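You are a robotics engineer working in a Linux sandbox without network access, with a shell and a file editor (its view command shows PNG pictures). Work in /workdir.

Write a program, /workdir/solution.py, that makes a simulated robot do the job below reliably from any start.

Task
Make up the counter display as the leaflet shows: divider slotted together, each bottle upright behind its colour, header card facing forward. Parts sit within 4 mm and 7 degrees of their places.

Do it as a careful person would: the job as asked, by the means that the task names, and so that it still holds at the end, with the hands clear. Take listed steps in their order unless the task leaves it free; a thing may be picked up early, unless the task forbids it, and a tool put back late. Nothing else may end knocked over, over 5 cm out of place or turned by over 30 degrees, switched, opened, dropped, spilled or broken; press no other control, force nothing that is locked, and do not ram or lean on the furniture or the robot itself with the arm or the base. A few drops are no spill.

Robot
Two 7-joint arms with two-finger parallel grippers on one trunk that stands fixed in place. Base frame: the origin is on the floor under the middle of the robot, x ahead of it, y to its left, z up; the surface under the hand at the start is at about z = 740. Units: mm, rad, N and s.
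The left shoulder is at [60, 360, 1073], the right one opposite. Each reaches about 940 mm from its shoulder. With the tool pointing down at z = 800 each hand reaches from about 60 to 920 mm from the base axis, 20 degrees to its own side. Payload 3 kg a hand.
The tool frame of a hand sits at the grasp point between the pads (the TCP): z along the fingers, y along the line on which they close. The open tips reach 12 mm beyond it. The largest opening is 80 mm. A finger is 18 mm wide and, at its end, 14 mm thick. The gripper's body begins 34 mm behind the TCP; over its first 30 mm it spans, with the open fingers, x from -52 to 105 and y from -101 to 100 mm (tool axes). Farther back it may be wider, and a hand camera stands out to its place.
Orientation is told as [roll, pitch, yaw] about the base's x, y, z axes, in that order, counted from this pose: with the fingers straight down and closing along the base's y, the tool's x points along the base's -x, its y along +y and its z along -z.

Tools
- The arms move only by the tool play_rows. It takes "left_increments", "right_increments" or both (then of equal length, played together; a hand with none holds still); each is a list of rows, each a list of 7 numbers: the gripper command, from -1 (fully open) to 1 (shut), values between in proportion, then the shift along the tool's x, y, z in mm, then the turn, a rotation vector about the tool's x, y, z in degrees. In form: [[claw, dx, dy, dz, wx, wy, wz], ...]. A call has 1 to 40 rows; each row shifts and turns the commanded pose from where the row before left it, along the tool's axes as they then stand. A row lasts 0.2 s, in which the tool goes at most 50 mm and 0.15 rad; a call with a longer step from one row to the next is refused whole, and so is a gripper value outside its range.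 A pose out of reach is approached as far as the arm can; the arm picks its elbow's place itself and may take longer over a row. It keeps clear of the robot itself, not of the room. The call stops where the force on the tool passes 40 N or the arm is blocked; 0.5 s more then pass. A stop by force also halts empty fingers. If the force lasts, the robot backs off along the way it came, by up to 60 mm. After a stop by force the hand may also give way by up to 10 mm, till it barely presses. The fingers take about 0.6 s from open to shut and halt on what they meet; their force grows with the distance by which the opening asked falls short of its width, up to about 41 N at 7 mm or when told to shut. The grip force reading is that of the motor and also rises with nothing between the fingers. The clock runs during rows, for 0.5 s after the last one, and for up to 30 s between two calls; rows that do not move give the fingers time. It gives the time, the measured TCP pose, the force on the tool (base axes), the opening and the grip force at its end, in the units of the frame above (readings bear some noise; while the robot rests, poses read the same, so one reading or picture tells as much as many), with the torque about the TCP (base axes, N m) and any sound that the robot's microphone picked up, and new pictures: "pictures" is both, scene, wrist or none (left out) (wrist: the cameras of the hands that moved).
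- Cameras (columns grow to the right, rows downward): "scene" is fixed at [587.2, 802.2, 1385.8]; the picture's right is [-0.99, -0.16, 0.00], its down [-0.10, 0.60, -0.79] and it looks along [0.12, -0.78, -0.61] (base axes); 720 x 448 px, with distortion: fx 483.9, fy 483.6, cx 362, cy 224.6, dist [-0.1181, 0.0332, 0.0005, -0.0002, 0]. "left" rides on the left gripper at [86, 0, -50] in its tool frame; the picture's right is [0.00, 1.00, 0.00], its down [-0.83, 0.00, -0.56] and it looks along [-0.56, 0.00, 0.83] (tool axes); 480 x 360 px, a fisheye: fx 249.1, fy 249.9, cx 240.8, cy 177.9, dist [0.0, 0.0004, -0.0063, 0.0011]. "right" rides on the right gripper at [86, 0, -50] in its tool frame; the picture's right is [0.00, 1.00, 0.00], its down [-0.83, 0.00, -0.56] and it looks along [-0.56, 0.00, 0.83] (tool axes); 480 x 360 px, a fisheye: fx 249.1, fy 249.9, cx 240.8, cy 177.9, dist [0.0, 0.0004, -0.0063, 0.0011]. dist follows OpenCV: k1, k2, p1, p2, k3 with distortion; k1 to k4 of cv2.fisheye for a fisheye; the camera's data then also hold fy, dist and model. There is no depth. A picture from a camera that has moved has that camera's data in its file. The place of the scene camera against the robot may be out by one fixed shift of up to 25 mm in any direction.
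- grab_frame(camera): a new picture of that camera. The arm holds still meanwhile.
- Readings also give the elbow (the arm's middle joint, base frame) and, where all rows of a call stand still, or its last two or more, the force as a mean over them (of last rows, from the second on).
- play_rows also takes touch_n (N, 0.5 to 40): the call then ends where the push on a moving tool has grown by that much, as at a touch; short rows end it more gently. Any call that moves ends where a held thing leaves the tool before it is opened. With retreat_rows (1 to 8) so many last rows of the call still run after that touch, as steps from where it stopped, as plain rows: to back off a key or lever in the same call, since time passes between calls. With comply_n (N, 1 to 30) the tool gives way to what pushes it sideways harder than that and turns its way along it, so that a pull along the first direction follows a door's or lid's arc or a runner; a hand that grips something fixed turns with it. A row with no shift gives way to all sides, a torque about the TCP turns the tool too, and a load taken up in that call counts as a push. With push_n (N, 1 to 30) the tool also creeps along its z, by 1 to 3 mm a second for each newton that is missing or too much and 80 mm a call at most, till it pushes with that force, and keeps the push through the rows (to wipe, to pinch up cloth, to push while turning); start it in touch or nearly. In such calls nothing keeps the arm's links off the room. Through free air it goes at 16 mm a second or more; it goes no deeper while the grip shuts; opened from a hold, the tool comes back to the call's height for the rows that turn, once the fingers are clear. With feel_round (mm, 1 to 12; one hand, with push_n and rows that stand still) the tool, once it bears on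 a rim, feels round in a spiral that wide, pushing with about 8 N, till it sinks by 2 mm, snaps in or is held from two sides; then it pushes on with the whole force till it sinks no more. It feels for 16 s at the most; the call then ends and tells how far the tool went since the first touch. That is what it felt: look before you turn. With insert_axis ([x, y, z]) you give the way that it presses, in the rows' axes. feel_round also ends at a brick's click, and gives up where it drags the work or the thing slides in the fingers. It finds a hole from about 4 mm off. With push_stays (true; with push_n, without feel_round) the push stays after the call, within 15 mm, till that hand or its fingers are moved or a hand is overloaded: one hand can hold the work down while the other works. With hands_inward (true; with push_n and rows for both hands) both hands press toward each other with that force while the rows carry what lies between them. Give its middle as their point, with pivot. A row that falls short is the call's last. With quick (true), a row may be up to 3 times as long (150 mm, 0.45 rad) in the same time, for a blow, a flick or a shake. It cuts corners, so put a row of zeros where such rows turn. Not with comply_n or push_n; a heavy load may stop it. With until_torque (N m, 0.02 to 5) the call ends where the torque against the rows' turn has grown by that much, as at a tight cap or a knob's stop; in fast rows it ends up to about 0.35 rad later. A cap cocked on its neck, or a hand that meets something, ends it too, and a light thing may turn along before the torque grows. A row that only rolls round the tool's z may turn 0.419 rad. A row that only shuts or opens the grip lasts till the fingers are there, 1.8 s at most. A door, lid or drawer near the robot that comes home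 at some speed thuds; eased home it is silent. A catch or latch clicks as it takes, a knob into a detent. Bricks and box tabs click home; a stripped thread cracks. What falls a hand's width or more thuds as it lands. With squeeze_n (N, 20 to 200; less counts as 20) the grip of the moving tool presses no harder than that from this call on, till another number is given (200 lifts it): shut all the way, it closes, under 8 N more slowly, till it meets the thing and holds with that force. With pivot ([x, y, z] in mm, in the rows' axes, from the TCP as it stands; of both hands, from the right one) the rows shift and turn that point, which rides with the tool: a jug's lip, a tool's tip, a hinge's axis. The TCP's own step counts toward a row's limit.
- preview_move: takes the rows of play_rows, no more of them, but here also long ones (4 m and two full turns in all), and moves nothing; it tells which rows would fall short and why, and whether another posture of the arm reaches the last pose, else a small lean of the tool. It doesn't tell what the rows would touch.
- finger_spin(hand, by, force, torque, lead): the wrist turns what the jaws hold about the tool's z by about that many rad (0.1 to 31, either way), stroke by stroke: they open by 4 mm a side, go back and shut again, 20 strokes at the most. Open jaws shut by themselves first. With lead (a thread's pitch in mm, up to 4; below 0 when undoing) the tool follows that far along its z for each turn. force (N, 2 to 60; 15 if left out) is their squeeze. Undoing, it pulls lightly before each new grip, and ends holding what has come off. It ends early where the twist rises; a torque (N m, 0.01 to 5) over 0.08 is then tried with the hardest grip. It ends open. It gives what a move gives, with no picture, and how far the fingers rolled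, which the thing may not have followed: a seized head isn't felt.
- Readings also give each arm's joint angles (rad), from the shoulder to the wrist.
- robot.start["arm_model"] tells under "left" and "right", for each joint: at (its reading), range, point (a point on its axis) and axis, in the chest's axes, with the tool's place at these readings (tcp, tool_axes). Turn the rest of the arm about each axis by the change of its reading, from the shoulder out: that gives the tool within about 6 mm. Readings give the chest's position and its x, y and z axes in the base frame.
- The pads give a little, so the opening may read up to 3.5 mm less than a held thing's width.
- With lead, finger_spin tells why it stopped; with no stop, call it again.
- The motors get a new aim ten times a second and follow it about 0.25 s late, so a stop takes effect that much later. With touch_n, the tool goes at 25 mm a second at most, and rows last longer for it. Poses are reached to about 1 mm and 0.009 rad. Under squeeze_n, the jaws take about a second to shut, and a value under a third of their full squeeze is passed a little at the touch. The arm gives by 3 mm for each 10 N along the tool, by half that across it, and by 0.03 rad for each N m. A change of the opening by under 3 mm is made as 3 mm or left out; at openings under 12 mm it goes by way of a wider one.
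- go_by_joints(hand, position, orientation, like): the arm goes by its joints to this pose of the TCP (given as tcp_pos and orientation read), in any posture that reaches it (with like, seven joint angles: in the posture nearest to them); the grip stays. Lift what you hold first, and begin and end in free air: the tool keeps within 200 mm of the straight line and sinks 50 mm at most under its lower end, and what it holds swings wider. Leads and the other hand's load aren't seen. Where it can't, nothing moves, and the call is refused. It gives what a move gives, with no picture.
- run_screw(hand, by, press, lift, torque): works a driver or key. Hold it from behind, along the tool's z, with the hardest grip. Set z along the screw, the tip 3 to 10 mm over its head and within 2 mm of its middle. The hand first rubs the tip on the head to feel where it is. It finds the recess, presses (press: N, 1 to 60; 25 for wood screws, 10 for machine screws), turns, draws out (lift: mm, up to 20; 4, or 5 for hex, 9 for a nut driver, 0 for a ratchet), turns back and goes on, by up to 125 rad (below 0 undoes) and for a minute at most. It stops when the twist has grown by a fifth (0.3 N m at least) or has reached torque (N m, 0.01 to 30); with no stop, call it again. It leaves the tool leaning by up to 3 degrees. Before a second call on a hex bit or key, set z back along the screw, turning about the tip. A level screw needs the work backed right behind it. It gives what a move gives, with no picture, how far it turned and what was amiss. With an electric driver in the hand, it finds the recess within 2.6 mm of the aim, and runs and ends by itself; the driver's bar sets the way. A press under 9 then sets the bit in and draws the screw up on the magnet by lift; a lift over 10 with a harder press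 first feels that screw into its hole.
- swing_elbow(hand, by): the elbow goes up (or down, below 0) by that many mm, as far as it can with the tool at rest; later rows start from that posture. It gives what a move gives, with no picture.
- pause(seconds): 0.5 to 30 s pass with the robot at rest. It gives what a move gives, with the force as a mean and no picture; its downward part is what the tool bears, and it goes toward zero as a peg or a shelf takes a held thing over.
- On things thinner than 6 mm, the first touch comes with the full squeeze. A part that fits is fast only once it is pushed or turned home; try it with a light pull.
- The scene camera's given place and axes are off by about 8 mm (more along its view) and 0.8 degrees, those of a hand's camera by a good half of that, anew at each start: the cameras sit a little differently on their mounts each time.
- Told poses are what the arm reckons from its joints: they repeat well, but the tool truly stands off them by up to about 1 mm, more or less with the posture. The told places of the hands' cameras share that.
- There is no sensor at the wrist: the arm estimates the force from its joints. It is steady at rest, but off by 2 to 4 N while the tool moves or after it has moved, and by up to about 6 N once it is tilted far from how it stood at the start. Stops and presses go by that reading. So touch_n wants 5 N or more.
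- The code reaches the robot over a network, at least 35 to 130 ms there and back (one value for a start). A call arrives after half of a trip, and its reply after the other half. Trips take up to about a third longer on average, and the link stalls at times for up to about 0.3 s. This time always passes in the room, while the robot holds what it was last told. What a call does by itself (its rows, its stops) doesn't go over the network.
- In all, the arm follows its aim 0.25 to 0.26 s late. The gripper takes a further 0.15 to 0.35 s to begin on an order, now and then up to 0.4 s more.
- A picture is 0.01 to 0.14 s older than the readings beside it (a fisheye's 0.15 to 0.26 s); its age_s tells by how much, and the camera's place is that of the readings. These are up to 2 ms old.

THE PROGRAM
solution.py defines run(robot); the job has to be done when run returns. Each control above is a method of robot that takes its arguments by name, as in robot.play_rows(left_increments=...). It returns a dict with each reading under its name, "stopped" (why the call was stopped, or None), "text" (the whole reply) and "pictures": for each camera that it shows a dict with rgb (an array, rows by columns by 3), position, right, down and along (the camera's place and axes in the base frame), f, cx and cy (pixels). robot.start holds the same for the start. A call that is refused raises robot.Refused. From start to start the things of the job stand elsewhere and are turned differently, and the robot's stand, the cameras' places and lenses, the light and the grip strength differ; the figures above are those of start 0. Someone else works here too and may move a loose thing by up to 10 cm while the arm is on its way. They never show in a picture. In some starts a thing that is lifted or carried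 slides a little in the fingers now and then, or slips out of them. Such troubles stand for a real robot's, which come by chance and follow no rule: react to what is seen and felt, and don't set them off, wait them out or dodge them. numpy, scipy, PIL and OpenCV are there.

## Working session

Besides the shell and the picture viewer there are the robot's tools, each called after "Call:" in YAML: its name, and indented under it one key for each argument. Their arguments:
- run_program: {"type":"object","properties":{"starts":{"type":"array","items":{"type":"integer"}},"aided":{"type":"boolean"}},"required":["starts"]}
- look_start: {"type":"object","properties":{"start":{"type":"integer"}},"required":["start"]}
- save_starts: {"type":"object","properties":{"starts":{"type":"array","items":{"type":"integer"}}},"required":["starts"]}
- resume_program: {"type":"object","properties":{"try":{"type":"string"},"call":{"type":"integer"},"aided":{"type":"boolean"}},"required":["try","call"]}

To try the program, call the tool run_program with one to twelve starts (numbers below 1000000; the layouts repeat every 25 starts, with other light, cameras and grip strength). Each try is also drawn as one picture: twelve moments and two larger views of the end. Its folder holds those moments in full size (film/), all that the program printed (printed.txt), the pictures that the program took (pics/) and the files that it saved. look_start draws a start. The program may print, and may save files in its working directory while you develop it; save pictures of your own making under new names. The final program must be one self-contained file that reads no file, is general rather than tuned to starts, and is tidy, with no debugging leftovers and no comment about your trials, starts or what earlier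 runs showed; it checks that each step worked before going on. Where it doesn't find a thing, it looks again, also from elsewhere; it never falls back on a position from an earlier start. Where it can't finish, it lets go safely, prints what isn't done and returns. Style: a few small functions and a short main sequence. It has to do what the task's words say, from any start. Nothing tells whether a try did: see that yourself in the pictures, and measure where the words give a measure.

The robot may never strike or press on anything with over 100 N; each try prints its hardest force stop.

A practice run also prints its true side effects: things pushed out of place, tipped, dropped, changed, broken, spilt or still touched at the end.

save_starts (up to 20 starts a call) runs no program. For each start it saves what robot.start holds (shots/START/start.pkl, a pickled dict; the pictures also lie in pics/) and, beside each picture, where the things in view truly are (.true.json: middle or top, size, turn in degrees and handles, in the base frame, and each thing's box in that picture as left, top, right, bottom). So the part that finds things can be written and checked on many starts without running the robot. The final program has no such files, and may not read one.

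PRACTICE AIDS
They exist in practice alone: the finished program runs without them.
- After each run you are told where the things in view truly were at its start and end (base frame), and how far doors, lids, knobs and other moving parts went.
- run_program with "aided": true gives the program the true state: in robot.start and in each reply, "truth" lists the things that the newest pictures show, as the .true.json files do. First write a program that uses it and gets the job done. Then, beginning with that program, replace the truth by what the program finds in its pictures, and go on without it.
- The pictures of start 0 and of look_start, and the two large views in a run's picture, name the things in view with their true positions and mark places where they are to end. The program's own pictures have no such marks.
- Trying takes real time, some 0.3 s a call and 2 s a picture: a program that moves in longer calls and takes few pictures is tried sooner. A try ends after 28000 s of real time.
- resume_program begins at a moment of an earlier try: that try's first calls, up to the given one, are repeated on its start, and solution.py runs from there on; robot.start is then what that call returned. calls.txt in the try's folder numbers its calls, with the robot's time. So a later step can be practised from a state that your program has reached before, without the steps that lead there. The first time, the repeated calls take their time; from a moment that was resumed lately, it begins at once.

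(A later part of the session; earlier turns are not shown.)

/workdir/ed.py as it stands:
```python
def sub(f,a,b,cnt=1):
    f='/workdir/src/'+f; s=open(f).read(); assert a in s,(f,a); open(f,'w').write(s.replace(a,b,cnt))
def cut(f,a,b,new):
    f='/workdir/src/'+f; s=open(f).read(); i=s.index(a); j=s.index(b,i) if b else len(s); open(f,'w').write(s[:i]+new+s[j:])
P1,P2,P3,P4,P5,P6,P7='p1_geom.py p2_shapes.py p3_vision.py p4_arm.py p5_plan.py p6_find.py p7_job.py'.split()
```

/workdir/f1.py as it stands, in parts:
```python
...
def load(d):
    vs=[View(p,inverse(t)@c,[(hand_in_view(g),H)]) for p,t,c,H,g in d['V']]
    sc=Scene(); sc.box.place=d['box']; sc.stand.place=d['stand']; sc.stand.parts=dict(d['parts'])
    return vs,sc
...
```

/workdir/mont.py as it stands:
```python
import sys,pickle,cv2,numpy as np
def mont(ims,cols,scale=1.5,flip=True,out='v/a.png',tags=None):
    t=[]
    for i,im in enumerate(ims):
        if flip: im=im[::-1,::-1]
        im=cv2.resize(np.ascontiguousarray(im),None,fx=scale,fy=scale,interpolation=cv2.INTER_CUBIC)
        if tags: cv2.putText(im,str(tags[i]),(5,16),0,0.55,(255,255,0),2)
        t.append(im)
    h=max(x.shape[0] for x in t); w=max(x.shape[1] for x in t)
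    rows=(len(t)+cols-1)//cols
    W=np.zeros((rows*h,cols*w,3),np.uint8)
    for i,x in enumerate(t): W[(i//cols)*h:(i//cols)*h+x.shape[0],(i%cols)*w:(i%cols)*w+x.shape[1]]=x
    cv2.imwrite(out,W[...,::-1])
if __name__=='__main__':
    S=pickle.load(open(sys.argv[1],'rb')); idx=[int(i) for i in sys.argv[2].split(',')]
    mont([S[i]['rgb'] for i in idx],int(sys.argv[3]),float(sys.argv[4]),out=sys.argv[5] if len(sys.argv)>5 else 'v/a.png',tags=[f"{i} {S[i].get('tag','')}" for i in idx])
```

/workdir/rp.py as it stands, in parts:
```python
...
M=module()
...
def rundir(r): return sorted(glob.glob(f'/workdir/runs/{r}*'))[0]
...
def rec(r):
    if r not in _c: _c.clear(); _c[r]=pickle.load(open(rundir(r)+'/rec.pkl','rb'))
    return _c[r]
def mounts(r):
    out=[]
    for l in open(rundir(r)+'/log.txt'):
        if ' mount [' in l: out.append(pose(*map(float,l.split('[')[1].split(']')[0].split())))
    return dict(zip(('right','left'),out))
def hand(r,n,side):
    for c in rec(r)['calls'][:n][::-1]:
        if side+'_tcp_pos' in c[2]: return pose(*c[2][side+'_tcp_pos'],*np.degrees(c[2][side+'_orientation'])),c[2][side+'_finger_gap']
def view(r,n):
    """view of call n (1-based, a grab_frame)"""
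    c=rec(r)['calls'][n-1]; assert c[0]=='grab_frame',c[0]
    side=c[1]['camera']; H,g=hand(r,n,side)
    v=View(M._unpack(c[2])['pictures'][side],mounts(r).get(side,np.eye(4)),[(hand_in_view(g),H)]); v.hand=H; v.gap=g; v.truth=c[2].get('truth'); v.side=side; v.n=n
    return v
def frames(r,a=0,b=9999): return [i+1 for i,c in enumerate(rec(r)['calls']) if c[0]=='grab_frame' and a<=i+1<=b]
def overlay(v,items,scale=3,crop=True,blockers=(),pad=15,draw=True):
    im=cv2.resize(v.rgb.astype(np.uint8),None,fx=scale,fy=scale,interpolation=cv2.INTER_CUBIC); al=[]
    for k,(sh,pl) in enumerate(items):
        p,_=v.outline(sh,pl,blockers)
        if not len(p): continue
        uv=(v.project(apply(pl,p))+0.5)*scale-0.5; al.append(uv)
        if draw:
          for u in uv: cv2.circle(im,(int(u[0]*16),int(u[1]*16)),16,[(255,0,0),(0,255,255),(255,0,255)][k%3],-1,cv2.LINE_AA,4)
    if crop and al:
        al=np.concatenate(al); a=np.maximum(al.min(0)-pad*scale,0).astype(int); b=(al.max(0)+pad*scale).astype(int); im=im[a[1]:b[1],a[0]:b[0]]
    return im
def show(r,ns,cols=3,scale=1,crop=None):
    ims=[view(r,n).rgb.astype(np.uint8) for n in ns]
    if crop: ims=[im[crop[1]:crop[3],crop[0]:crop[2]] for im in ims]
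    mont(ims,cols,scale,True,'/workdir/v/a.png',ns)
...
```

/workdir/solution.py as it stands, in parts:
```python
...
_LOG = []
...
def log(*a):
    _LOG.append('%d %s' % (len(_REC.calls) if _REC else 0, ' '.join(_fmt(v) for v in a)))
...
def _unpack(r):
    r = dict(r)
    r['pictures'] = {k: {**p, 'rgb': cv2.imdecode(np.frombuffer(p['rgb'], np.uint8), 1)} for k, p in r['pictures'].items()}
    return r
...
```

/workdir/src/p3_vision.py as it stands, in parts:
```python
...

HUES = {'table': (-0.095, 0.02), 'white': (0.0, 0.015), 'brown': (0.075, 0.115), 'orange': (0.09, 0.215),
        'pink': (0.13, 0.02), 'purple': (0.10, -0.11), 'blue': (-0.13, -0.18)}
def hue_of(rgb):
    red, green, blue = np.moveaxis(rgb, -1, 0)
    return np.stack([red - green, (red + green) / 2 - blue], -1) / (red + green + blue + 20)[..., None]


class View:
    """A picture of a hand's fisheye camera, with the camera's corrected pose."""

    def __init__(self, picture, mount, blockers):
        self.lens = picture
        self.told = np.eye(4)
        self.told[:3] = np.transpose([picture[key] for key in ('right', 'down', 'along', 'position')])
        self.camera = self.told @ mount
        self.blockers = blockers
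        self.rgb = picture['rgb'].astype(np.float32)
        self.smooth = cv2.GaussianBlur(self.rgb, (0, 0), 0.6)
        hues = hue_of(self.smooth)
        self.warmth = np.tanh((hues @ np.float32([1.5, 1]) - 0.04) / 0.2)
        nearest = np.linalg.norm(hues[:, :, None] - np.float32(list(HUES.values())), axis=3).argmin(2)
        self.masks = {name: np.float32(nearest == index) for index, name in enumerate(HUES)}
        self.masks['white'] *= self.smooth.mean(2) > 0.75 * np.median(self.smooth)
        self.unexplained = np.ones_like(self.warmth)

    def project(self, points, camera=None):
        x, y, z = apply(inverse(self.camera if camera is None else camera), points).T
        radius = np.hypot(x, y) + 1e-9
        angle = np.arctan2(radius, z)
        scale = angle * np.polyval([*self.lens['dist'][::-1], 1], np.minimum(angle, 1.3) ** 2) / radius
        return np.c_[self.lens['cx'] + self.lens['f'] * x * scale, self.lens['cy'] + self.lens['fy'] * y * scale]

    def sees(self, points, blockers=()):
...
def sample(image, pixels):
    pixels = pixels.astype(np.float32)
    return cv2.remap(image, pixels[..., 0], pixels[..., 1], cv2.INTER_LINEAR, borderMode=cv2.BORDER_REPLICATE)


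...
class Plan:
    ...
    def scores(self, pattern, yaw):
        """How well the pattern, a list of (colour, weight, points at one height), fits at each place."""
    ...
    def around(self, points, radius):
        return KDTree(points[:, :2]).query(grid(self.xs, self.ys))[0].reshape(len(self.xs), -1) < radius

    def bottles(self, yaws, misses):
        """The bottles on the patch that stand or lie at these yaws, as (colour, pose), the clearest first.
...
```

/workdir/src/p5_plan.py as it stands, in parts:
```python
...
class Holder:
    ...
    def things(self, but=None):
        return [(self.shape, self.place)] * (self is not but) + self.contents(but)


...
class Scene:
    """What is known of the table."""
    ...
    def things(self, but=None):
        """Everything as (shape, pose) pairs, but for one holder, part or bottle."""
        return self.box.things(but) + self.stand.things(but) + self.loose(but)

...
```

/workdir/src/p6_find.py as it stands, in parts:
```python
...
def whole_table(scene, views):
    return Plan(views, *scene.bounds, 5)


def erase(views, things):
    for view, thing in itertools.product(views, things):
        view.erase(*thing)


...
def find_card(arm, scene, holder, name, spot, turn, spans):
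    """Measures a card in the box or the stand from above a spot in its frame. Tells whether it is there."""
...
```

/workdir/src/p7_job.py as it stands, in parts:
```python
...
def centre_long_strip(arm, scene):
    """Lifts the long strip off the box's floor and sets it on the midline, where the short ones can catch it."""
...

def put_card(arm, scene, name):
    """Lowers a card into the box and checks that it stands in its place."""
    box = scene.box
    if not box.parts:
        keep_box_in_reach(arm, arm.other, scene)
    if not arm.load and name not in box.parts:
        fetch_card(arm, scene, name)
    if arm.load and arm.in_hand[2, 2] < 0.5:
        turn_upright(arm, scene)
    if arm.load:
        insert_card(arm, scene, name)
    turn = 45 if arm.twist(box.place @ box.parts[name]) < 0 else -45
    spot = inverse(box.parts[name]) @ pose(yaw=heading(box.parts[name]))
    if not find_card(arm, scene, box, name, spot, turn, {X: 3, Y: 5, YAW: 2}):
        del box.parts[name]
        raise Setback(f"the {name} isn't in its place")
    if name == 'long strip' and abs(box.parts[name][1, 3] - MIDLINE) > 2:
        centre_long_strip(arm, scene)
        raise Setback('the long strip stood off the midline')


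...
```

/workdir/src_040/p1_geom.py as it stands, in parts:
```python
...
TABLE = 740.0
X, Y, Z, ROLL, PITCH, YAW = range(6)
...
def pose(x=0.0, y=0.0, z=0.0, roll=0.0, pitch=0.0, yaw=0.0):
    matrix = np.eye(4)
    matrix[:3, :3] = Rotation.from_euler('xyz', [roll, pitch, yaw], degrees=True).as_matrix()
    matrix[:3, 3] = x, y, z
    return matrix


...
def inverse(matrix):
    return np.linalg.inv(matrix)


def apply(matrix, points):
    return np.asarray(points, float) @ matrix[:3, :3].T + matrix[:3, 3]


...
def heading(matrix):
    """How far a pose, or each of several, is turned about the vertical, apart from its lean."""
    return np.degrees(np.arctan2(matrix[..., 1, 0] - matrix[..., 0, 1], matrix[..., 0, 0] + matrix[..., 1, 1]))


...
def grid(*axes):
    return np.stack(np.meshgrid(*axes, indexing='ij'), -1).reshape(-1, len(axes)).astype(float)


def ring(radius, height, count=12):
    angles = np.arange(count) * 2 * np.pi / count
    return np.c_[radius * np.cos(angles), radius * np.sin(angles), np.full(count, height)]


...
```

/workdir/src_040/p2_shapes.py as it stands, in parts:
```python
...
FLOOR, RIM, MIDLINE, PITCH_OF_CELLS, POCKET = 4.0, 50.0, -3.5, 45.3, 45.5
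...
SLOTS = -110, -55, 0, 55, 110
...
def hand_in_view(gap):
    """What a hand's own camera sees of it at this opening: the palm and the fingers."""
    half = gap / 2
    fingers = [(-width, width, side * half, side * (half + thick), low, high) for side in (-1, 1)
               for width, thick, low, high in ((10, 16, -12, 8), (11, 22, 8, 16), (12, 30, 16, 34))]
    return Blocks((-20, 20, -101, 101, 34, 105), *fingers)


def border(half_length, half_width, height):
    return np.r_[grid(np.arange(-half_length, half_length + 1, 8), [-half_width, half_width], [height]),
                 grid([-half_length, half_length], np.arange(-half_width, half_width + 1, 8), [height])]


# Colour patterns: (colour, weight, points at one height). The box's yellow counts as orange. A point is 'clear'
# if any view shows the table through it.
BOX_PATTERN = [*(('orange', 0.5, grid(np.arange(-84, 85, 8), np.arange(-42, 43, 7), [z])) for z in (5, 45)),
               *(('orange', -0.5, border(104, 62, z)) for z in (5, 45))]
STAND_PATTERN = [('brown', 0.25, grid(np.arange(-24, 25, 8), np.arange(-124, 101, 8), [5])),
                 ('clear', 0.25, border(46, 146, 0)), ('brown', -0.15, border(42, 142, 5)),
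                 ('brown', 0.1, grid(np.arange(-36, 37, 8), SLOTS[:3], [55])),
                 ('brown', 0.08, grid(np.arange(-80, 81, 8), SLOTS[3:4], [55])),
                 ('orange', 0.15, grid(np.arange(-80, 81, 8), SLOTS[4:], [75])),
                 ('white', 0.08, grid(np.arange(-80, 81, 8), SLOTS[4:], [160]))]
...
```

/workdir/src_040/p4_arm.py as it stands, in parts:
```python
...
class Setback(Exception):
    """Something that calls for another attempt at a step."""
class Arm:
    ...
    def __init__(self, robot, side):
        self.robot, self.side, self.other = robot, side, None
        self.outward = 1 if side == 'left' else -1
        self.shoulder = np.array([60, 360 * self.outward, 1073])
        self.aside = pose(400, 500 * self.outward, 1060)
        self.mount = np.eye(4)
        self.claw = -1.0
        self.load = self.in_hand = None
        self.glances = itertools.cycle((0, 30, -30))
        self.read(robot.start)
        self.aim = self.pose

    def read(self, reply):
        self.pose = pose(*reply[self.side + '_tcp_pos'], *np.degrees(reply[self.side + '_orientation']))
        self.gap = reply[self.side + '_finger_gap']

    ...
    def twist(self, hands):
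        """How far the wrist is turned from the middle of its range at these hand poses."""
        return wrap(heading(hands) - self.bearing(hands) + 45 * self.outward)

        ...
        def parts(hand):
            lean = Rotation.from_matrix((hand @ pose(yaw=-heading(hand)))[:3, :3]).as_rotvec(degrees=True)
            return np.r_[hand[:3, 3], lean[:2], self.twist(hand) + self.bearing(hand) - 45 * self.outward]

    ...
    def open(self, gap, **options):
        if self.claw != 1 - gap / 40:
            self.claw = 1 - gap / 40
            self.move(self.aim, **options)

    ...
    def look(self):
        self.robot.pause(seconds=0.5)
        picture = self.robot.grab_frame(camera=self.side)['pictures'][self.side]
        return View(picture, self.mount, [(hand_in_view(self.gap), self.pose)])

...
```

View /workdir/v/a.png

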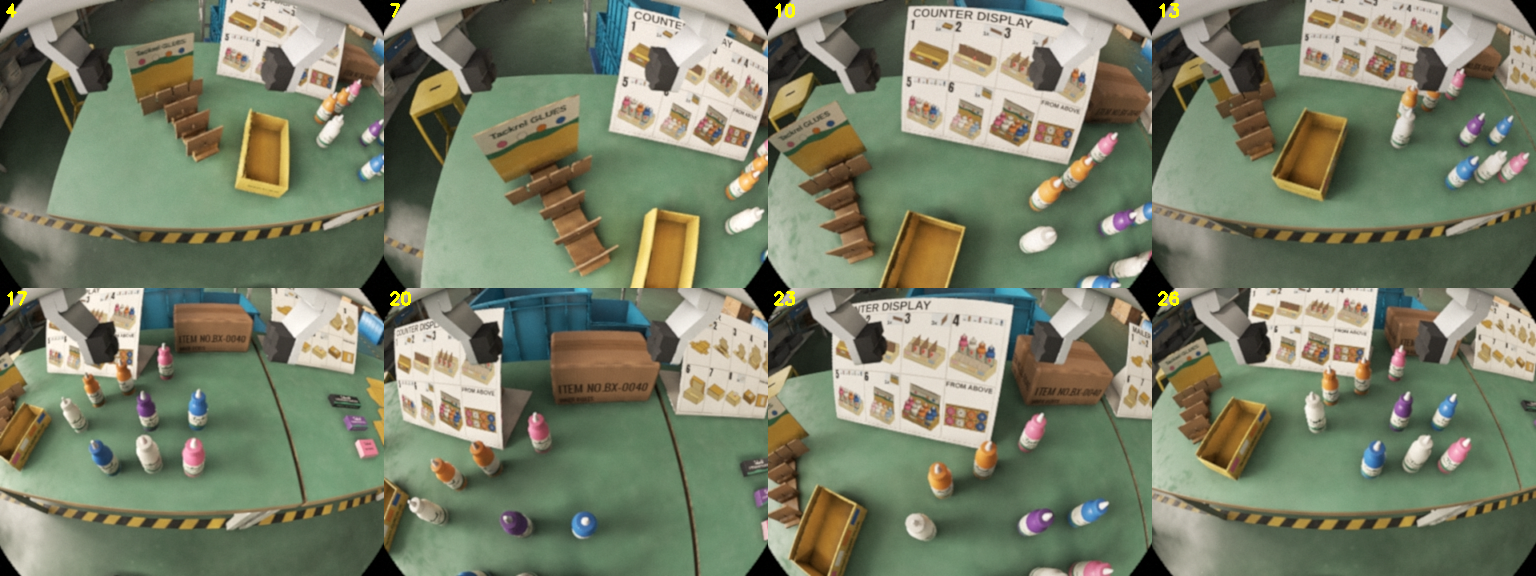

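```bash
cd /workdir; cat > t44.py <<'E'
"""survey views of one run per start number -> sv2.pkl"""
from rp import *
out={}
for d in sorted(glob.glob('runs/*'),reverse=True):
    r=d.split('/')[1]; s=int(r.split('start')[1])
    if s in out: continue
    try:
        L=open(d+'/log.txt').read().split('\n'); R=rec(r)
        fr=frames(r,0,27)
        if len(fr)!=8 or not any('search stand' in l for l in L): continue
        st=[l for l in L if 'search stand' in l][0]; bx=[l for l in L if ' mount [' in l][-1]
    except Exception as e: continue
    out[s]=dict(run=r,pics=[(R['calls'][f-1][2]['pictures'],hand(r,f,R['calls'][f-1][1]['camera'])) for f in fr],
       stand=list(map(float,st.split('[')[1].split(']')[0].split())),box=list(map(float,bx.split('[')[2].split(']')[0].split())))
out[36]['stand']=[746,350,-62]
pickle.dump(out,open('sv2.pkl','wb')); print(sorted(out))
E
python t44.py; cat > t45.py <<'E'
from rp import *
D=pickle.load(open('sv2.pkl','rb'))
def views(d): return [View(list(M._unpack({'pictures':p})['pictures'].values())[0],np.eye(4),[(hand_in_view(g),H)]) for p,(H,g) in d['pics']]
def col(vs,pts):
    c=[sample(v.smooth,v.project(pts[v.sees(pts)])[None])[0] for v in vs if v.sees(pts).any()]
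    return np.median(np.concatenate(c),0) if c else np.full(3,np.nan)
if __name__=='__main__':
  for s,d in sorted(D.items()):
    vs=views(d); S=pose(*d['stand'][:2],TABLE,yaw=d['stand'][2]); B=pose(*d['box'])
    L=vs[:4]
    t=col(L,apply(S,border(70,160,0))); b=col(L,apply(S,grid(np.arange(-20,21,4),np.arange(-110,20,4),[15]))); y=col(L,apply(B,grid(np.arange(-70,71,6),np.arange(-30,31,6),[20])))
    tr=col(vs[4:],grid(np.arange(550,800,10),np.arange(-450,-50,10),[TABLE]))
    f=lambda c:'%5.0f %4.0f'%tuple(hue_of(c)*1000)
    print(s,'T',f(t),'|B',f(b),'|Y',f(y),'|TR',f(tr),'| %3.0f'%t.mean())
E
python t45.py
```

```text
[0, 1, 2, 3, 4, 5, 6, 7, 8, 9, 10, 11, 12, 13, 14, 15, 16, 17, 18, 19, 20, 21, 22, 23, 24, 25, 26, 27, 28, 29, 30, 31, 32, 33, 34, 35, 36, 37, 38, 39, 40, 45, 46, 49]
0 T   -19   83 |B    88  140 |Y   110  258 |TR   -87   17 | 140
1 T   -42  130 |B   100  150 |Y   121  262 |TR   -92   17 | 118
2 T   -57  119 |B    98  155 |Y   116  257 |TR   -52   62 | 122
3 T   -64  104 |B    80  141 |Y    86  246 |TR   -87   30 | 114
4 T   -87   57 |B    62  127 |Y    70  233 |TR   -90   17 | 114
5 T   -72   79 |B    70  128 |Y    78  238 |TR   -70   41 | 131
6 T   -24   85 |B    93  147 |Y    92  245 |TR   -77   31 | 137
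7 T   -42   94 |B    84  135 |Y   108  259 |TR   -91   30 | 137
8 T   -41   84 |B   101  162 |Y   129  271 |TR  -103    9 | 107
9 T   -42   89 |B    99  143 |Y   123  271 |TR   -80   25 | 146
10 T   -72   77 |B    84  138 |Y    89  245 |TR   -91    8 | 127
11 T    23  114 |B   114  172 |Y   110  266 |TR   -88   23 | 122
12 T   -56  111 |B   110  163 |Y   145  275 |TR   -66   47 | 121
13 T   -82   74 |B    85  123 |Y   119  262 |TR   -71   35 | 112
14 T   -84   91 |B    76  127 |Y   108  252 |TR   -88   14 | 127
15 T   -53  113 |B   101  145 |Y   115  250 |TR   -80   17 | 131
16 T   -89   77 |B    96  155 |Y    99  251 |TR   -78   49 | 128
17 T   -62   94 |B    70  126 |Y    97  258 |TR   -71   21 | 128
18 T   -45   97 |B    97  149 |Y   117  261 |TR   -92   21 | 137
19 T   -64   89 |B    84  129 |Y    92  239 |TR   -63   35 |  99
20 T   -12   97 |B   114  172 |Y   128  264 |TR   -58   84 | 112
21 T   -67   96 |B    92  138 |Y   129  262 |TR   -66   28 | 112
22 T   -36   71 |B    83  135 |Y    84  233 |TR   -82   29 | 129
23 T   -49  165 |B    88  146 |Y    99  247 |TR   -71   35 | 129
24 T   -60  105 |B    91  156 |Y   114  262 |TR   -68   51 | 146
25 T   -27   87 |B    92  147 |Y   118  267 |TR   -85   23 | 137
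26 T   -25   99 |B   102  139 |Y   121  256 |TR   -97   -1 | 127
27 T   -21   88 |B   100  158 |Y   133  265 |TR   -52   56 | 142
28 T   -30  123 |B   109  160 |Y   107  255 |TR   -76   40 | 111
29 T   -42   93 |B   112  173 |Y   128  267 |TR   -83   50 | 100
30 T   -54   80 |B    88  146 |Y   111  260 |TR   -75   31 | 117
31 T   -12  123 |B   126  172 |Y   131  269 |TR   -49   55 | 114
32 T   -53   42 |B    44   94 |Y    93  242 |TR   -85   28 | 146
33 T   -36   70 |B    98  163 |Y   133  275 |TR   -88   33 |  99
34 T   -47   96 |B    86  134 |Y   117  266 |TR   -77   31 | 143
35 T   -96   49 |B    47  104 |Y    56  223 |TR   -96   -2 | 136
36 T    22  106 |B   127  177 |Y   143  277 |TR   -74   39 | 107
37 T   -92   69 |B    71  129 |Y    98  252 |TR   -89   15 | 123
38 T   -74   94 |B    83  138 |Y   136  276 |TR   -44   55 | 127
39 T   -77   98 |B    75  123 |Y   109  254 |TR   -98   -1 | 124
40 T   -60  120 |B    86  162 |Y   105  271 |TR   -98   23 | 134
45 T   -18   82 |B    91  152 |Y    96  246 |TR   -64   65 | 114
46 T   -55   94 |B    90  146 |Y   139  271 |TR   -67   36 | 124
49 T   -72  108 |B    69  128 |Y    93  243 |TR   -79   38 | 129
```

```bash
cd /workdir; cat > t46.py <<'E'
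from t45 import *
rows=[]
for s,d in sorted(D.items()):
    vs=views(d); S=pose(*d['stand'][:2],TABLE,yaw=d['stand'][2]); B=pose(*d['box'])
    L=vs[:4]
    b=col(L,apply(S,grid(np.arange(-20,21,4),np.arange(-110,20,4),[15]))); y=col(L,apply(B,grid(np.arange(-70,71,6),np.arange(-30,31,6),[20])))
    def table(V):
        px=np.concatenate([v.smooth[40:320:2,60:420:2].reshape(-1,3) for v in V]); h=hue_of(px)
        g=px[(h[:,0]<-0.03)&(h[:,1]>-0.06)&(px[:,1]>90)]
        return np.median(g/g.mean(1,keepdims=True),0)
    def white(V):
        px=np.concatenate([v.smooth[::2,::2].reshape(-1,3) for v in V]); h=hue_of(px)
        g=px[(np.abs(h)<0.09).all(1)&(px.max(1)<250)]; g=g[g.sum(1)>np.percentile(g.sum(1),70)]
        return np.median(g/g.mean(1,keepdims=True),0)
    def palm(V):
        px=np.concatenate([v.smooth[2:8,150:330].reshape(-1,3) for v in V]); return np.median(px/px.mean(1,keepdims=True),0)
    rows.append((b,y,table(L),white(L),palm(L),table(vs[4:]),white(vs[4:])))
R=np.array(rows); np.set_printoptions(precision=3,suppress=True)
print('raw',hue_of(R[:,0]).mean(0),hue_of(R[:,0]).std(0),hue_of(R[:,1]).mean(0),hue_of(R[:,1]).std(0))
for k,n in ((2,'table'),(3,'white'),(4,'palm')):
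    G=R[:,k].mean(0)/R[:,k]
    print(n,R[:,k].mean(0),R[:,k].std(0),'B',hue_of(R[:,0]*G).std(0),np.ptp(hue_of(R[:,0]*G),axis=0),'Y',hue_of(R[:,1]*G).std(0),np.ptp(hue_of(R[:,1]*G),axis=0),'T',hue_of(120*R[:,2]*G).std(0))
print('right',R[:,5].mean(0),R[:,5].std(0),R[:,6].mean(0),R[:,6].std(0), 'corr',np.corrcoef(R[:,2,2],R[:,5,2])[0,1])
E
python t46.py
```

```text
raw [0.09  0.144] [0.017 0.018] [0.11  0.257] [0.02  0.013]
table [0.886 1.161 0.956] [0.034 0.012 0.038] B [0.009 0.009] [0.038 0.041] Y [0.015 0.008] [0.056 0.035] T [0. 0.]
white [1.005 1.017 0.972] [0.024 0.012 0.031] B [0.013 0.01 ] [0.071 0.051] Y [0.016 0.008] [0.089 0.036] T [0.011 0.006]
palm [0.898 1.152 0.95 ] [0.034 0.012 0.036] B [0.009 0.009] [0.037 0.035] Y [0.014 0.009] [0.059 0.039] T [0.005 0.003]
right [0.887 1.172 0.942] [0.027 0.008 0.029] [1.018 1.013 0.966] [0.022 0.009 0.025] corr 0.6955154966187622
```

```bash
cd /workdir; cat > t47.py <<'E'
from t45 import *
np.set_printoptions(precision=3,suppress=True)
def gains(rgb):
    px=cv2.GaussianBlur(rgb.astype(np.float32),(0,0),1.5).reshape(-1,3); h=hue_of(px)
    g=px[(h[:,0]<-0.03)&(h[:,1]>-0.06)&(px[:,1]>90)]
    return np.median(g/g.mean(1,keepdims=True),0),len(g)/len(px)
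acc={}; diffs=[]; G0=[]
for s,d in sorted(D.items()):
    r=d['run']; st=M._unpack(rec(r)['start'])['pictures']; d['start']={k:st[k]['rgb'] for k in('left','right')}
    d['seen']=[(l.split()[2],list(map(float,l.split('[')[1].split(']')[0].split()))[:2]) for l in open(rundir(r)+'/log.txt') if '  seen ' in l and int(l.split()[0]) in(26,52) and float(l.split()[-1])>1.45][:9]
    vs=views(d)
    for side,V in(('left',vs[:4]),('right',vs[4:])):
        g,share=gains(st[side]['rgb']); g2,_=gains(np.concatenate([v.rgb for v in V])); diffs.append([*(g-g2),share]); G0.append(g)
pickle.dump(D,open('sv2.pkl','wb'))
diffs=np.array(diffs); print(diffs.mean(0),diffs.std(0),np.abs(diffs).max(0),diffs[:,3].min(),np.mean(G0,0))
N=np.mean(G0,0)
for s,d in sorted(D.items()):
    vs=views(d); S=pose(*d['stand'][:2],TABLE,yaw=d['stand'][2]); B=pose(*d['box'])
    for side,V in(('left',vs[:4]),('right',vs[4:])):
        G=N/gains(d['start'][side])[0]
        def add(k,pts):
            c=[sample(v.smooth,v.project(pts[v.sees(pts)])[None])[0] for v in V if v.sees(pts).any()]
            if c: acc.setdefault(k,[]).append(hue_of(np.concatenate(c)*G))
        add('box',apply(B,grid(np.arange(-70,71,6),np.arange(-30,31,6),[20])))
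        if side=='left':
            add('brown',apply(S,grid(np.arange(-16,17,4),np.arange(-110,20,4),[15])))
            add('header',apply(S,grid(np.arange(-70,71,6),[110],[75,80])))
        else:
            for c,(x,y) in d['seen']: add(c,apply(pose(x,y,TABLE),np.r_[ring(6,70),ring(4,88)]))
for k,v in acc.items():
    a=np.concatenate(v); m=np.array([np.median(e,0) for e in v])
    print(k,'px 10/50/90',np.percentile(a,[10,50,90],axis=0).T.round(3).tolist(),'medians',m.min(0),m.max(0))
E
python t47.py
```

```text
[ 0.002 -0.001 -0.     0.487] [0.006 0.005 0.003 0.064] [0.026 0.015 0.01  0.615] 0.2811284722222222 [0.893 1.161 0.949]
box px 10/50/90 [[0.067, 0.11, 0.138], [0.209, 0.254, 0.274]] medians [0.074 0.218] [0.139 0.272]
brown px 10/50/90 [[0.064, 0.088, 0.109], [0.116, 0.145, 0.172]] medians [0.064 0.114] [0.106 0.161]
header px 10/50/90 [[0.035, 0.055, 0.083], [0.203, 0.239, 0.26]] medians [0.019 0.198] [0.097 0.264]
pink px 10/50/90 [[0.04, 0.134, 0.183], [0.002, 0.017, 0.035]] medians [ 0.073 -0.003] [0.176 0.031]
white px 10/50/90 [[-0.005, 0.007, 0.017], [-0.001, 0.016, 0.035]] medians [-0.012 -0.009] [0.019 0.037]
blue px 10/50/90 [[-0.137, -0.107, -0.007], [-0.235, -0.192, -0.016]] medians [-0.137 -0.236] [-0.025 -0.055]
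orange px 10/50/90 [[0.041, 0.143, 0.213], [0.056, 0.226, 0.265]] medians [0.092 0.133] [0.202 0.257]
purple px 10/50/90 [[0.016, 0.096, 0.121], [-0.129, -0.103, -0.002]] medians [ 0.046 -0.118] [ 0.117 -0.038]
```

```bash
cd /workdir; cat > e7.py <<'E'
from ed import *
sub(P3,'''class View:
    """A picture of a hand's fisheye camera, with the camera's corrected pose."""

    def __init__(self, picture, mount, blockers):''','''def white_balance(rgb):
    """The gains that take a camera's colour cast out of its pictures, going by the green of the table."""
    pixels = cv2.GaussianBlur(np.float32(rgb), (0, 0), 1.5).reshape(-1, 3)
    redness, yellowness = hue_of(pixels).T
    green = pixels[(redness < -0.03) & (yellowness > -0.06) & (pixels[:, 1] > 0.7 * np.median(pixels[:, 1]))]
    return np.float32(TABLE_GREEN / np.median(green / green.mean(1, keepdims=True), axis=0))


class View:
    """A picture of a hand's fisheye camera, with the camera's corrected pose and colours."""

    def __init__(self, picture, mount, gains, blockers):''')
sub(P3,'''        self.rgb = picture['rgb'].astype(np.float32)
''','''        self.rgb = picture['rgb'] * gains
''')
sub(P3,"HUES = {","TABLE_GREEN = 0.893, 1.161, 0.949\nHUES = {")
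sub(P4,"        self.mount = np.eye(4)\n","        self.mount, self.gains = np.eye(4), white_balance(robot.start['pictures'][side]['rgb'])\n")
sub(P4,"View(picture, self.mount, [","View(picture, self.mount, self.gains, [")
sub(P7,'''    turn = 45 if arm.twist(box.place @ box.parts[name]) < 0 else -45
    spot = inverse(box.parts[name]) @ pose(yaw=heading(box.parts[name]))
    if not find_card(arm, scene, box, name, spot, turn, {X: 3, Y: 5, YAW: 2}):
        del box.parts[name]
        raise Setback(f"the {name} isn't in its place")
    if name == 'long strip' and abs(box.parts[name][1, 3] - MIDLINE) > 2:
        centre_long_strip(arm, scene)
        raise Setback('the long strip stood off the midline')
''','''    check_card(arm, scene, name)
    if name == 'long strip' and abs(box.parts[name][1, 3] - MIDLINE) > 2:
        log('CENTRE')  #D
        centre_long_strip(arm, scene)
        check_card(arm, scene, name)
''')
sub(P7,"def put_card(arm, scene, name):",'''def check_card(arm, scene, name):
    box = scene.box
    turn = 45 if arm.twist(box.place @ box.parts[name]) < 0 else -45
    spot = inverse(box.parts[name]) @ pose(yaw=heading(box.parts[name]))
    if not find_card(arm, scene, box, name, spot, turn, {X: 3, Y: 5, YAW: 2}):
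        del box.parts[name]
        raise Setback(f"the {name} isn't in its place")


def put_card(arm, scene, name):''')
E
python e7.py
python - <<'E'
s=open('/workdir/rp.py').read()
s=s.replace("mounts(r).get(side,np.eye(4)),[(hand_in_view(g),H)])","mounts(r).get(side,np.eye(4)),gains(r,side),[(hand_in_view(g),H)])")
s=s.replace("def view(r,n):","_g={}\ndef gains(r,side):\n    if (r,side) not in _g: _g[r,side]=white_balance(M._unpack(rec(r)['start'])['pictures'][side]['rgb'])\n    return _g[r,side]\ndef view(r,n):")
s=s.replace("v.rgb.astype(np.uint8)","v.rgb.clip(0,255).astype(np.uint8)").replace("view(r,n).rgb.astype(np.uint8)","view(r,n).rgb.clip(0,255).astype(np.uint8)")
open('/workdir/rp.py','w').write(s)
E
cat > t48.py <<'E'
from rp import *
D=pickle.load(open('sv2.pkl','rb'))
mode=sys.argv[1]
if mode=='new': M.HUES.update(brown=(0.085,0.135),orange=(0.105,0.245))
if mode=='mid': M.HUES.update(brown=(0.085,0.13),orange=(0.10,0.235))
R=[]
for s,d in sorted(D.items()):
    vs=[]
    for p,(H,g) in d['pics']:
        (side,pic),=M._unpack({'pictures':p})['pictures'].items()
        vs.append(View(pic,np.eye(4),np.ones(3,np.float32) if mode=='old' else white_balance(d['start'][side]),[(hand_in_view(g),H)]))
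    sc=Scene(); row=[s]
    for h,t in((sc.stand,d['stand'][:2]),(sc.box,d['box'][:2])):
        P=whole_table(sc,vs); yaws=np.arange(-180,180,8); S=np.array([P.scores(h.pattern,y) for y in yaws]).max(0); near=P.around(np.array([t]),110)
        row+=[S[near].max(),S[~near].max()]
        h.place=pose(*d['stand'][:2],TABLE,yaw=d['stand'][2]) if h is sc.stand else pose(*d['box']); erase(vs,h.things())
    M._LOG.clear(); found=whole_table(sc,vs).bottles((),[]); q=[float(l.split()[-1]) for l in M._LOG]
    ok=[any(c==c2 and np.hypot(*(p[:2,3]-xy))<15 for c2,xy in d['seen']) for c,p in found]
    o=[x for (c,p),x in zip(found,q) if c=='orange']
    row+=[q[8],q[9] if len(q)>9 else 0,o[1]]; R.append(row)
R=np.array(R); np.set_printoptions(precision=2,suppress=True,linewidth=200)
for k,n in enumerate('stand false box false ninth tenth orange'.split(),1):
    o=np.argsort(R[:,k]*(-1 if n in('false','tenth') else 1))[:5]; print(mode,n,'mean %.2f'%R[:,k].mean(),[(int(R[i,0]),round(R[i,k],2)) for i in o].__repr__().replace('np.float64',''))
E
export OMP_NUM_THREADS=1; (python t48.py old > o0.txt; python t48.py bal >> o0.txt) & (python t48.py new > o1.txt; python t48.py mid >>o1.txt); wait; cat o0.txt o1.txt
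```

```text
Traceback (most recent call last):
  File "/workdir/t48.py", line 20, in <module>
    row+=[q[8],q[9] if len(q)>9 else 0,o[1]]; R.append(row)
          ~^^^
IndexError: list index out of range
Traceback (most recent call last):
  File "/workdir/t48.py", line 20, in <module>
    row+=[q[8],q[9] if len(q)>9 else 0,o[1]]; R.append(row)
          ~^^^
IndexError: list index out of range
Traceback (most recent call last):
  File "/workdir/t48.py", line 20, in <module>
    row+=[q[8],q[9] if len(q)>9 else 0,o[1]]; R.append(row)
          ~^^^
IndexError: list index out of range
Traceback (most recent call last):
  File "/workdir/t48.py", line 20, in <module>
    row+=[q[8],q[9] if len(q)>9 else 0,o[1]]; R.append(row)
          ~^^^
IndexError: list index out of range
```

```bash
cd /workdir; sed -i 's/    row+=\[q\[8\],q\[9\] if len(q)>9 else 0,o\[1\]\]/    q+=[0]*10; o+=[0,0]; row+=[q[8],q[9],o[1]]/' t48.py; export OMP_NUM_THREADS=1; (python t48.py old > o0.txt; python t48.py bal >> o0.txt) & (python t48.py new > o1.txt; python t48.py mid >>o1.txt); wait; cat o0.txt o1.txt
```

```text
old stand mean 0.71 [(36, (0.47)), (31, (0.48)), (35, (0.57)), (11, (0.58)), (9, (0.59))]
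old false mean 0.47 [(33, (0.54)), (14, (0.53)), (8, (0.53)), (22, (0.52)), (39, (0.52))]
old box mean 0.67 [(39, (0.57)), (27, (0.59)), (12, (0.61)), (5, (0.62)), (40, (0.63))]
old false mean 0.22 [(24, (0.37)), (46, (0.33)), (12, (0.31)), (23, (0.31)), (40, (0.3))]
old ninth mean 1.29 [(30, (0.0)), (35, (0.0)), (40, (0.0)), (16, (1.23)), (24, (1.24))]
old tenth mean 0.23 [(34, (1.4)), (9, (1.38)), (27, (1.26)), (6, (1.26)), (38, (1.26))]
old orange mean 1.34 [(30, (0.0)), (40, (0.0)), (16, (1.23)), (24, (1.24)), (32, (1.28))]
bal stand mean 0.72 [(9, (0.62)), (34, (0.63)), (11, (0.64)), (36, (0.65)), (16, (0.66))]
bal false mean 0.48 [(33, (0.54)), (8, (0.54)), (14, (0.54)), (35, (0.53)), (37, (0.53))]
bal box mean 0.67 [(27, (0.59)), (39, (0.61)), (12, (0.61)), (23, (0.62)), (26, (0.63))]
bal false mean 0.22 [(24, (0.35)), (46, (0.33)), (30, (0.31)), (40, (0.3)), (38, (0.28))]
bal ninth mean 1.30 [(24, (0.0)), (30, (0.0)), (40, (0.0)), (23, (1.24)), (27, (1.24))]
bal tenth mean 0.11 [(6, (1.26)), (9, (1.25)), (23, (1.24)), (38, (1.24)), (3, (0.0))]
bal orange mean 1.32 [(24, (0.0)), (30, (0.0)), (40, (0.0)), (23, (1.24)), (16, (1.24))]
new stand mean 0.75 [(34, (0.58)), (9, (0.61)), (16, (0.7)), (10, (0.71)), (35, (0.71))]
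new false mean 0.48 [(33, (0.54)), (8, (0.54)), (14, (0.54)), (22, (0.53)), (35, (0.53))]
new box mean 0.66 [(39, (0.57)), (27, (0.58)), (2, (0.59)), (40, (0.61)), (5, (0.61))]
new false mean 0.19 [(24, (0.27)), (35, (0.22)), (1, (0.22)), (46, (0.22)), (2, (0.22))]
new ninth mean 1.17 [(24, (0.0)), (27, (0.0)), (23, (0.0)), (30, (0.0)), (16, (0.0))]
new tenth mean 0.09 [(6, (1.26)), (9, (1.25)), (38, (1.25)), (2, (0.0)), (3, (0.0))]
new orange mean 1.17 [(24, (0.0)), (27, (0.0)), (23, (0.0)), (30, (0.0)), (16, (0.0))]
mid stand mean 0.75 [(9, (0.62)), (34, (0.63)), (16, (0.7)), (35, (0.72)), (10, (0.72))]
mid false mean 0.48 [(33, (0.54)), (8, (0.54)), (14, (0.54)), (22, (0.53)), (35, (0.53))]
mid box mean 0.67 [(39, (0.57)), (27, (0.58)), (2, (0.6)), (40, (0.61)), (5, (0.62))]
mid false mean 0.20 [(24, (0.28)), (46, (0.27)), (30, (0.25)), (27, (0.24)), (38, (0.24))]
mid ninth mean 1.21 [(24, (0.0)), (27, (0.0)), (30, (0.0)), (16, (0.0)), (40, (0.0))]
mid tenth mean 0.09 [(6, (1.26)), (9, (1.25)), (38, (1.25)), (2, (0.0)), (3, (0.0))]
mid orange mean 1.19 [(24, (0.0)), (27, (0.0)), (23, (0.0)), (30, (0.0)), (16, (0.0))]
```

```bash
cd /workdir; cat > e8.py <<'E'
from ed import *
sub(P3,"'brown': (0.075, 0.115), 'orange': (0.09, 0.215),","'brown': (0.085, 0.13), 'orange': (0.10, 0.235),")
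sub(P3,'''        self.masks['white'] *= self.smooth.mean(2) > 0.75 * np.median(self.smooth)
''','''        self.masks['white'] *= self.smooth.mean(2) > 0.75 * np.median(self.smooth)
        self.masks['yellow'], self.masks['orange'] = self.masks['orange'], self.masks['orange'] + self.masks['brown']
''')
sub(P2,'''# Colour patterns: (colour, weight, points at one height). The box's yellow counts as orange. A point is 'clear'
# if any view shows the table through it.
BOX_PATTERN = [*(('orange', 0.5,''','''# Colour patterns: (colour, weight, points at one height). A point is 'clear' if any view shows the table through it.
BOX_PATTERN = [*(('yellow', 0.5,''')
sub(P2,"*(('orange', -0.5, border","*(('yellow', -0.5, border")
sub(P2,"('orange', 0.15, grid","('yellow', 0.15, grid")
E
python e8.py; python - <<'E'
s=open('/workdir/t48.py').read()
s=s.replace("if mode=='new'","""if mode=='A': STAND_PATTERN[5]=('yellow',0.3,STAND_PATTERN[5][2]); STAND_PATTERN[6]=('white',0.15,STAND_PATTERN[6][2])
if mode=='B': STAND_PATTERN.append(('brown',-0.3,grid(np.arange(-36,37,8),SLOTS[:3],[130])))
if mode=='C': STAND_PATTERN.append(('brown',-0.2,grid(np.arange(-80,81,8),SLOTS[4:],[160]))); STAND_PATTERN[5]=('yellow',0.25,STAND_PATTERN[5][2])
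if mode=='new'""")
open('/workdir/t48.py','w').write(s)
E
export OMP_NUM_THREADS=1; (python t48.py bal > o0.txt; python t48.py A | head -2 >> o0.txt) & (python t48.py B | head -2 > o1.txt; python t48.py C | head -2 >>o1.txt); wait; cat o0.txt o1.txt
```

```text
bal stand mean 0.75 [(9, (0.62)), (34, (0.63)), (16, (0.7)), (35, (0.72)), (10, (0.72))]
bal false mean 0.48 [(33, (0.54)), (8, (0.54)), (14, (0.54)), (22, (0.53)), (35, (0.53))]
bal box mean 0.67 [(39, (0.57)), (27, (0.58)), (2, (0.6)), (40, (0.61)), (5, (0.62))]
bal false mean 0.20 [(24, (0.28)), (46, (0.27)), (30, (0.25)), (27, (0.24)), (38, (0.24))]
bal ninth mean 1.42 [(27, (1.24)), (16, (1.25)), (24, (1.25)), (35, (1.3)), (40, (1.33))]
bal tenth mean 0.11 [(6, (1.26)), (9, (1.25)), (38, (1.25)), (23, (1.24)), (3, (0.0))]
bal orange mean 1.52 [(40, (1.39)), (30, (1.4)), (24, (1.43)), (20, (1.43)), (27, (1.44))]
A stand mean 0.95 [(34, (0.75)), (9, (0.76)), (16, (0.85)), (35, (0.87)), (10, (0.89))]
A false mean 0.58 [(20, (0.63)), (45, (0.63)), (32, (0.62)), (28, (0.62)), (39, (0.62))]
B stand mean 0.66 [(36, (0.59)), (11, (0.6)), (9, (0.61)), (31, (0.61)), (16, (0.61))]
B false mean 0.42 [(17, (0.45)), (13, (0.45)), (18, (0.45)), (6, (0.44)), (29, (0.44))]
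C stand mean 0.83 [(34, (0.66)), (9, (0.66)), (16, (0.75)), (35, (0.77)), (10, (0.79))]
C false mean 0.50 [(33, (0.54)), (8, (0.54)), (14, (0.54)), (22, (0.53)), (35, (0.53))]
```

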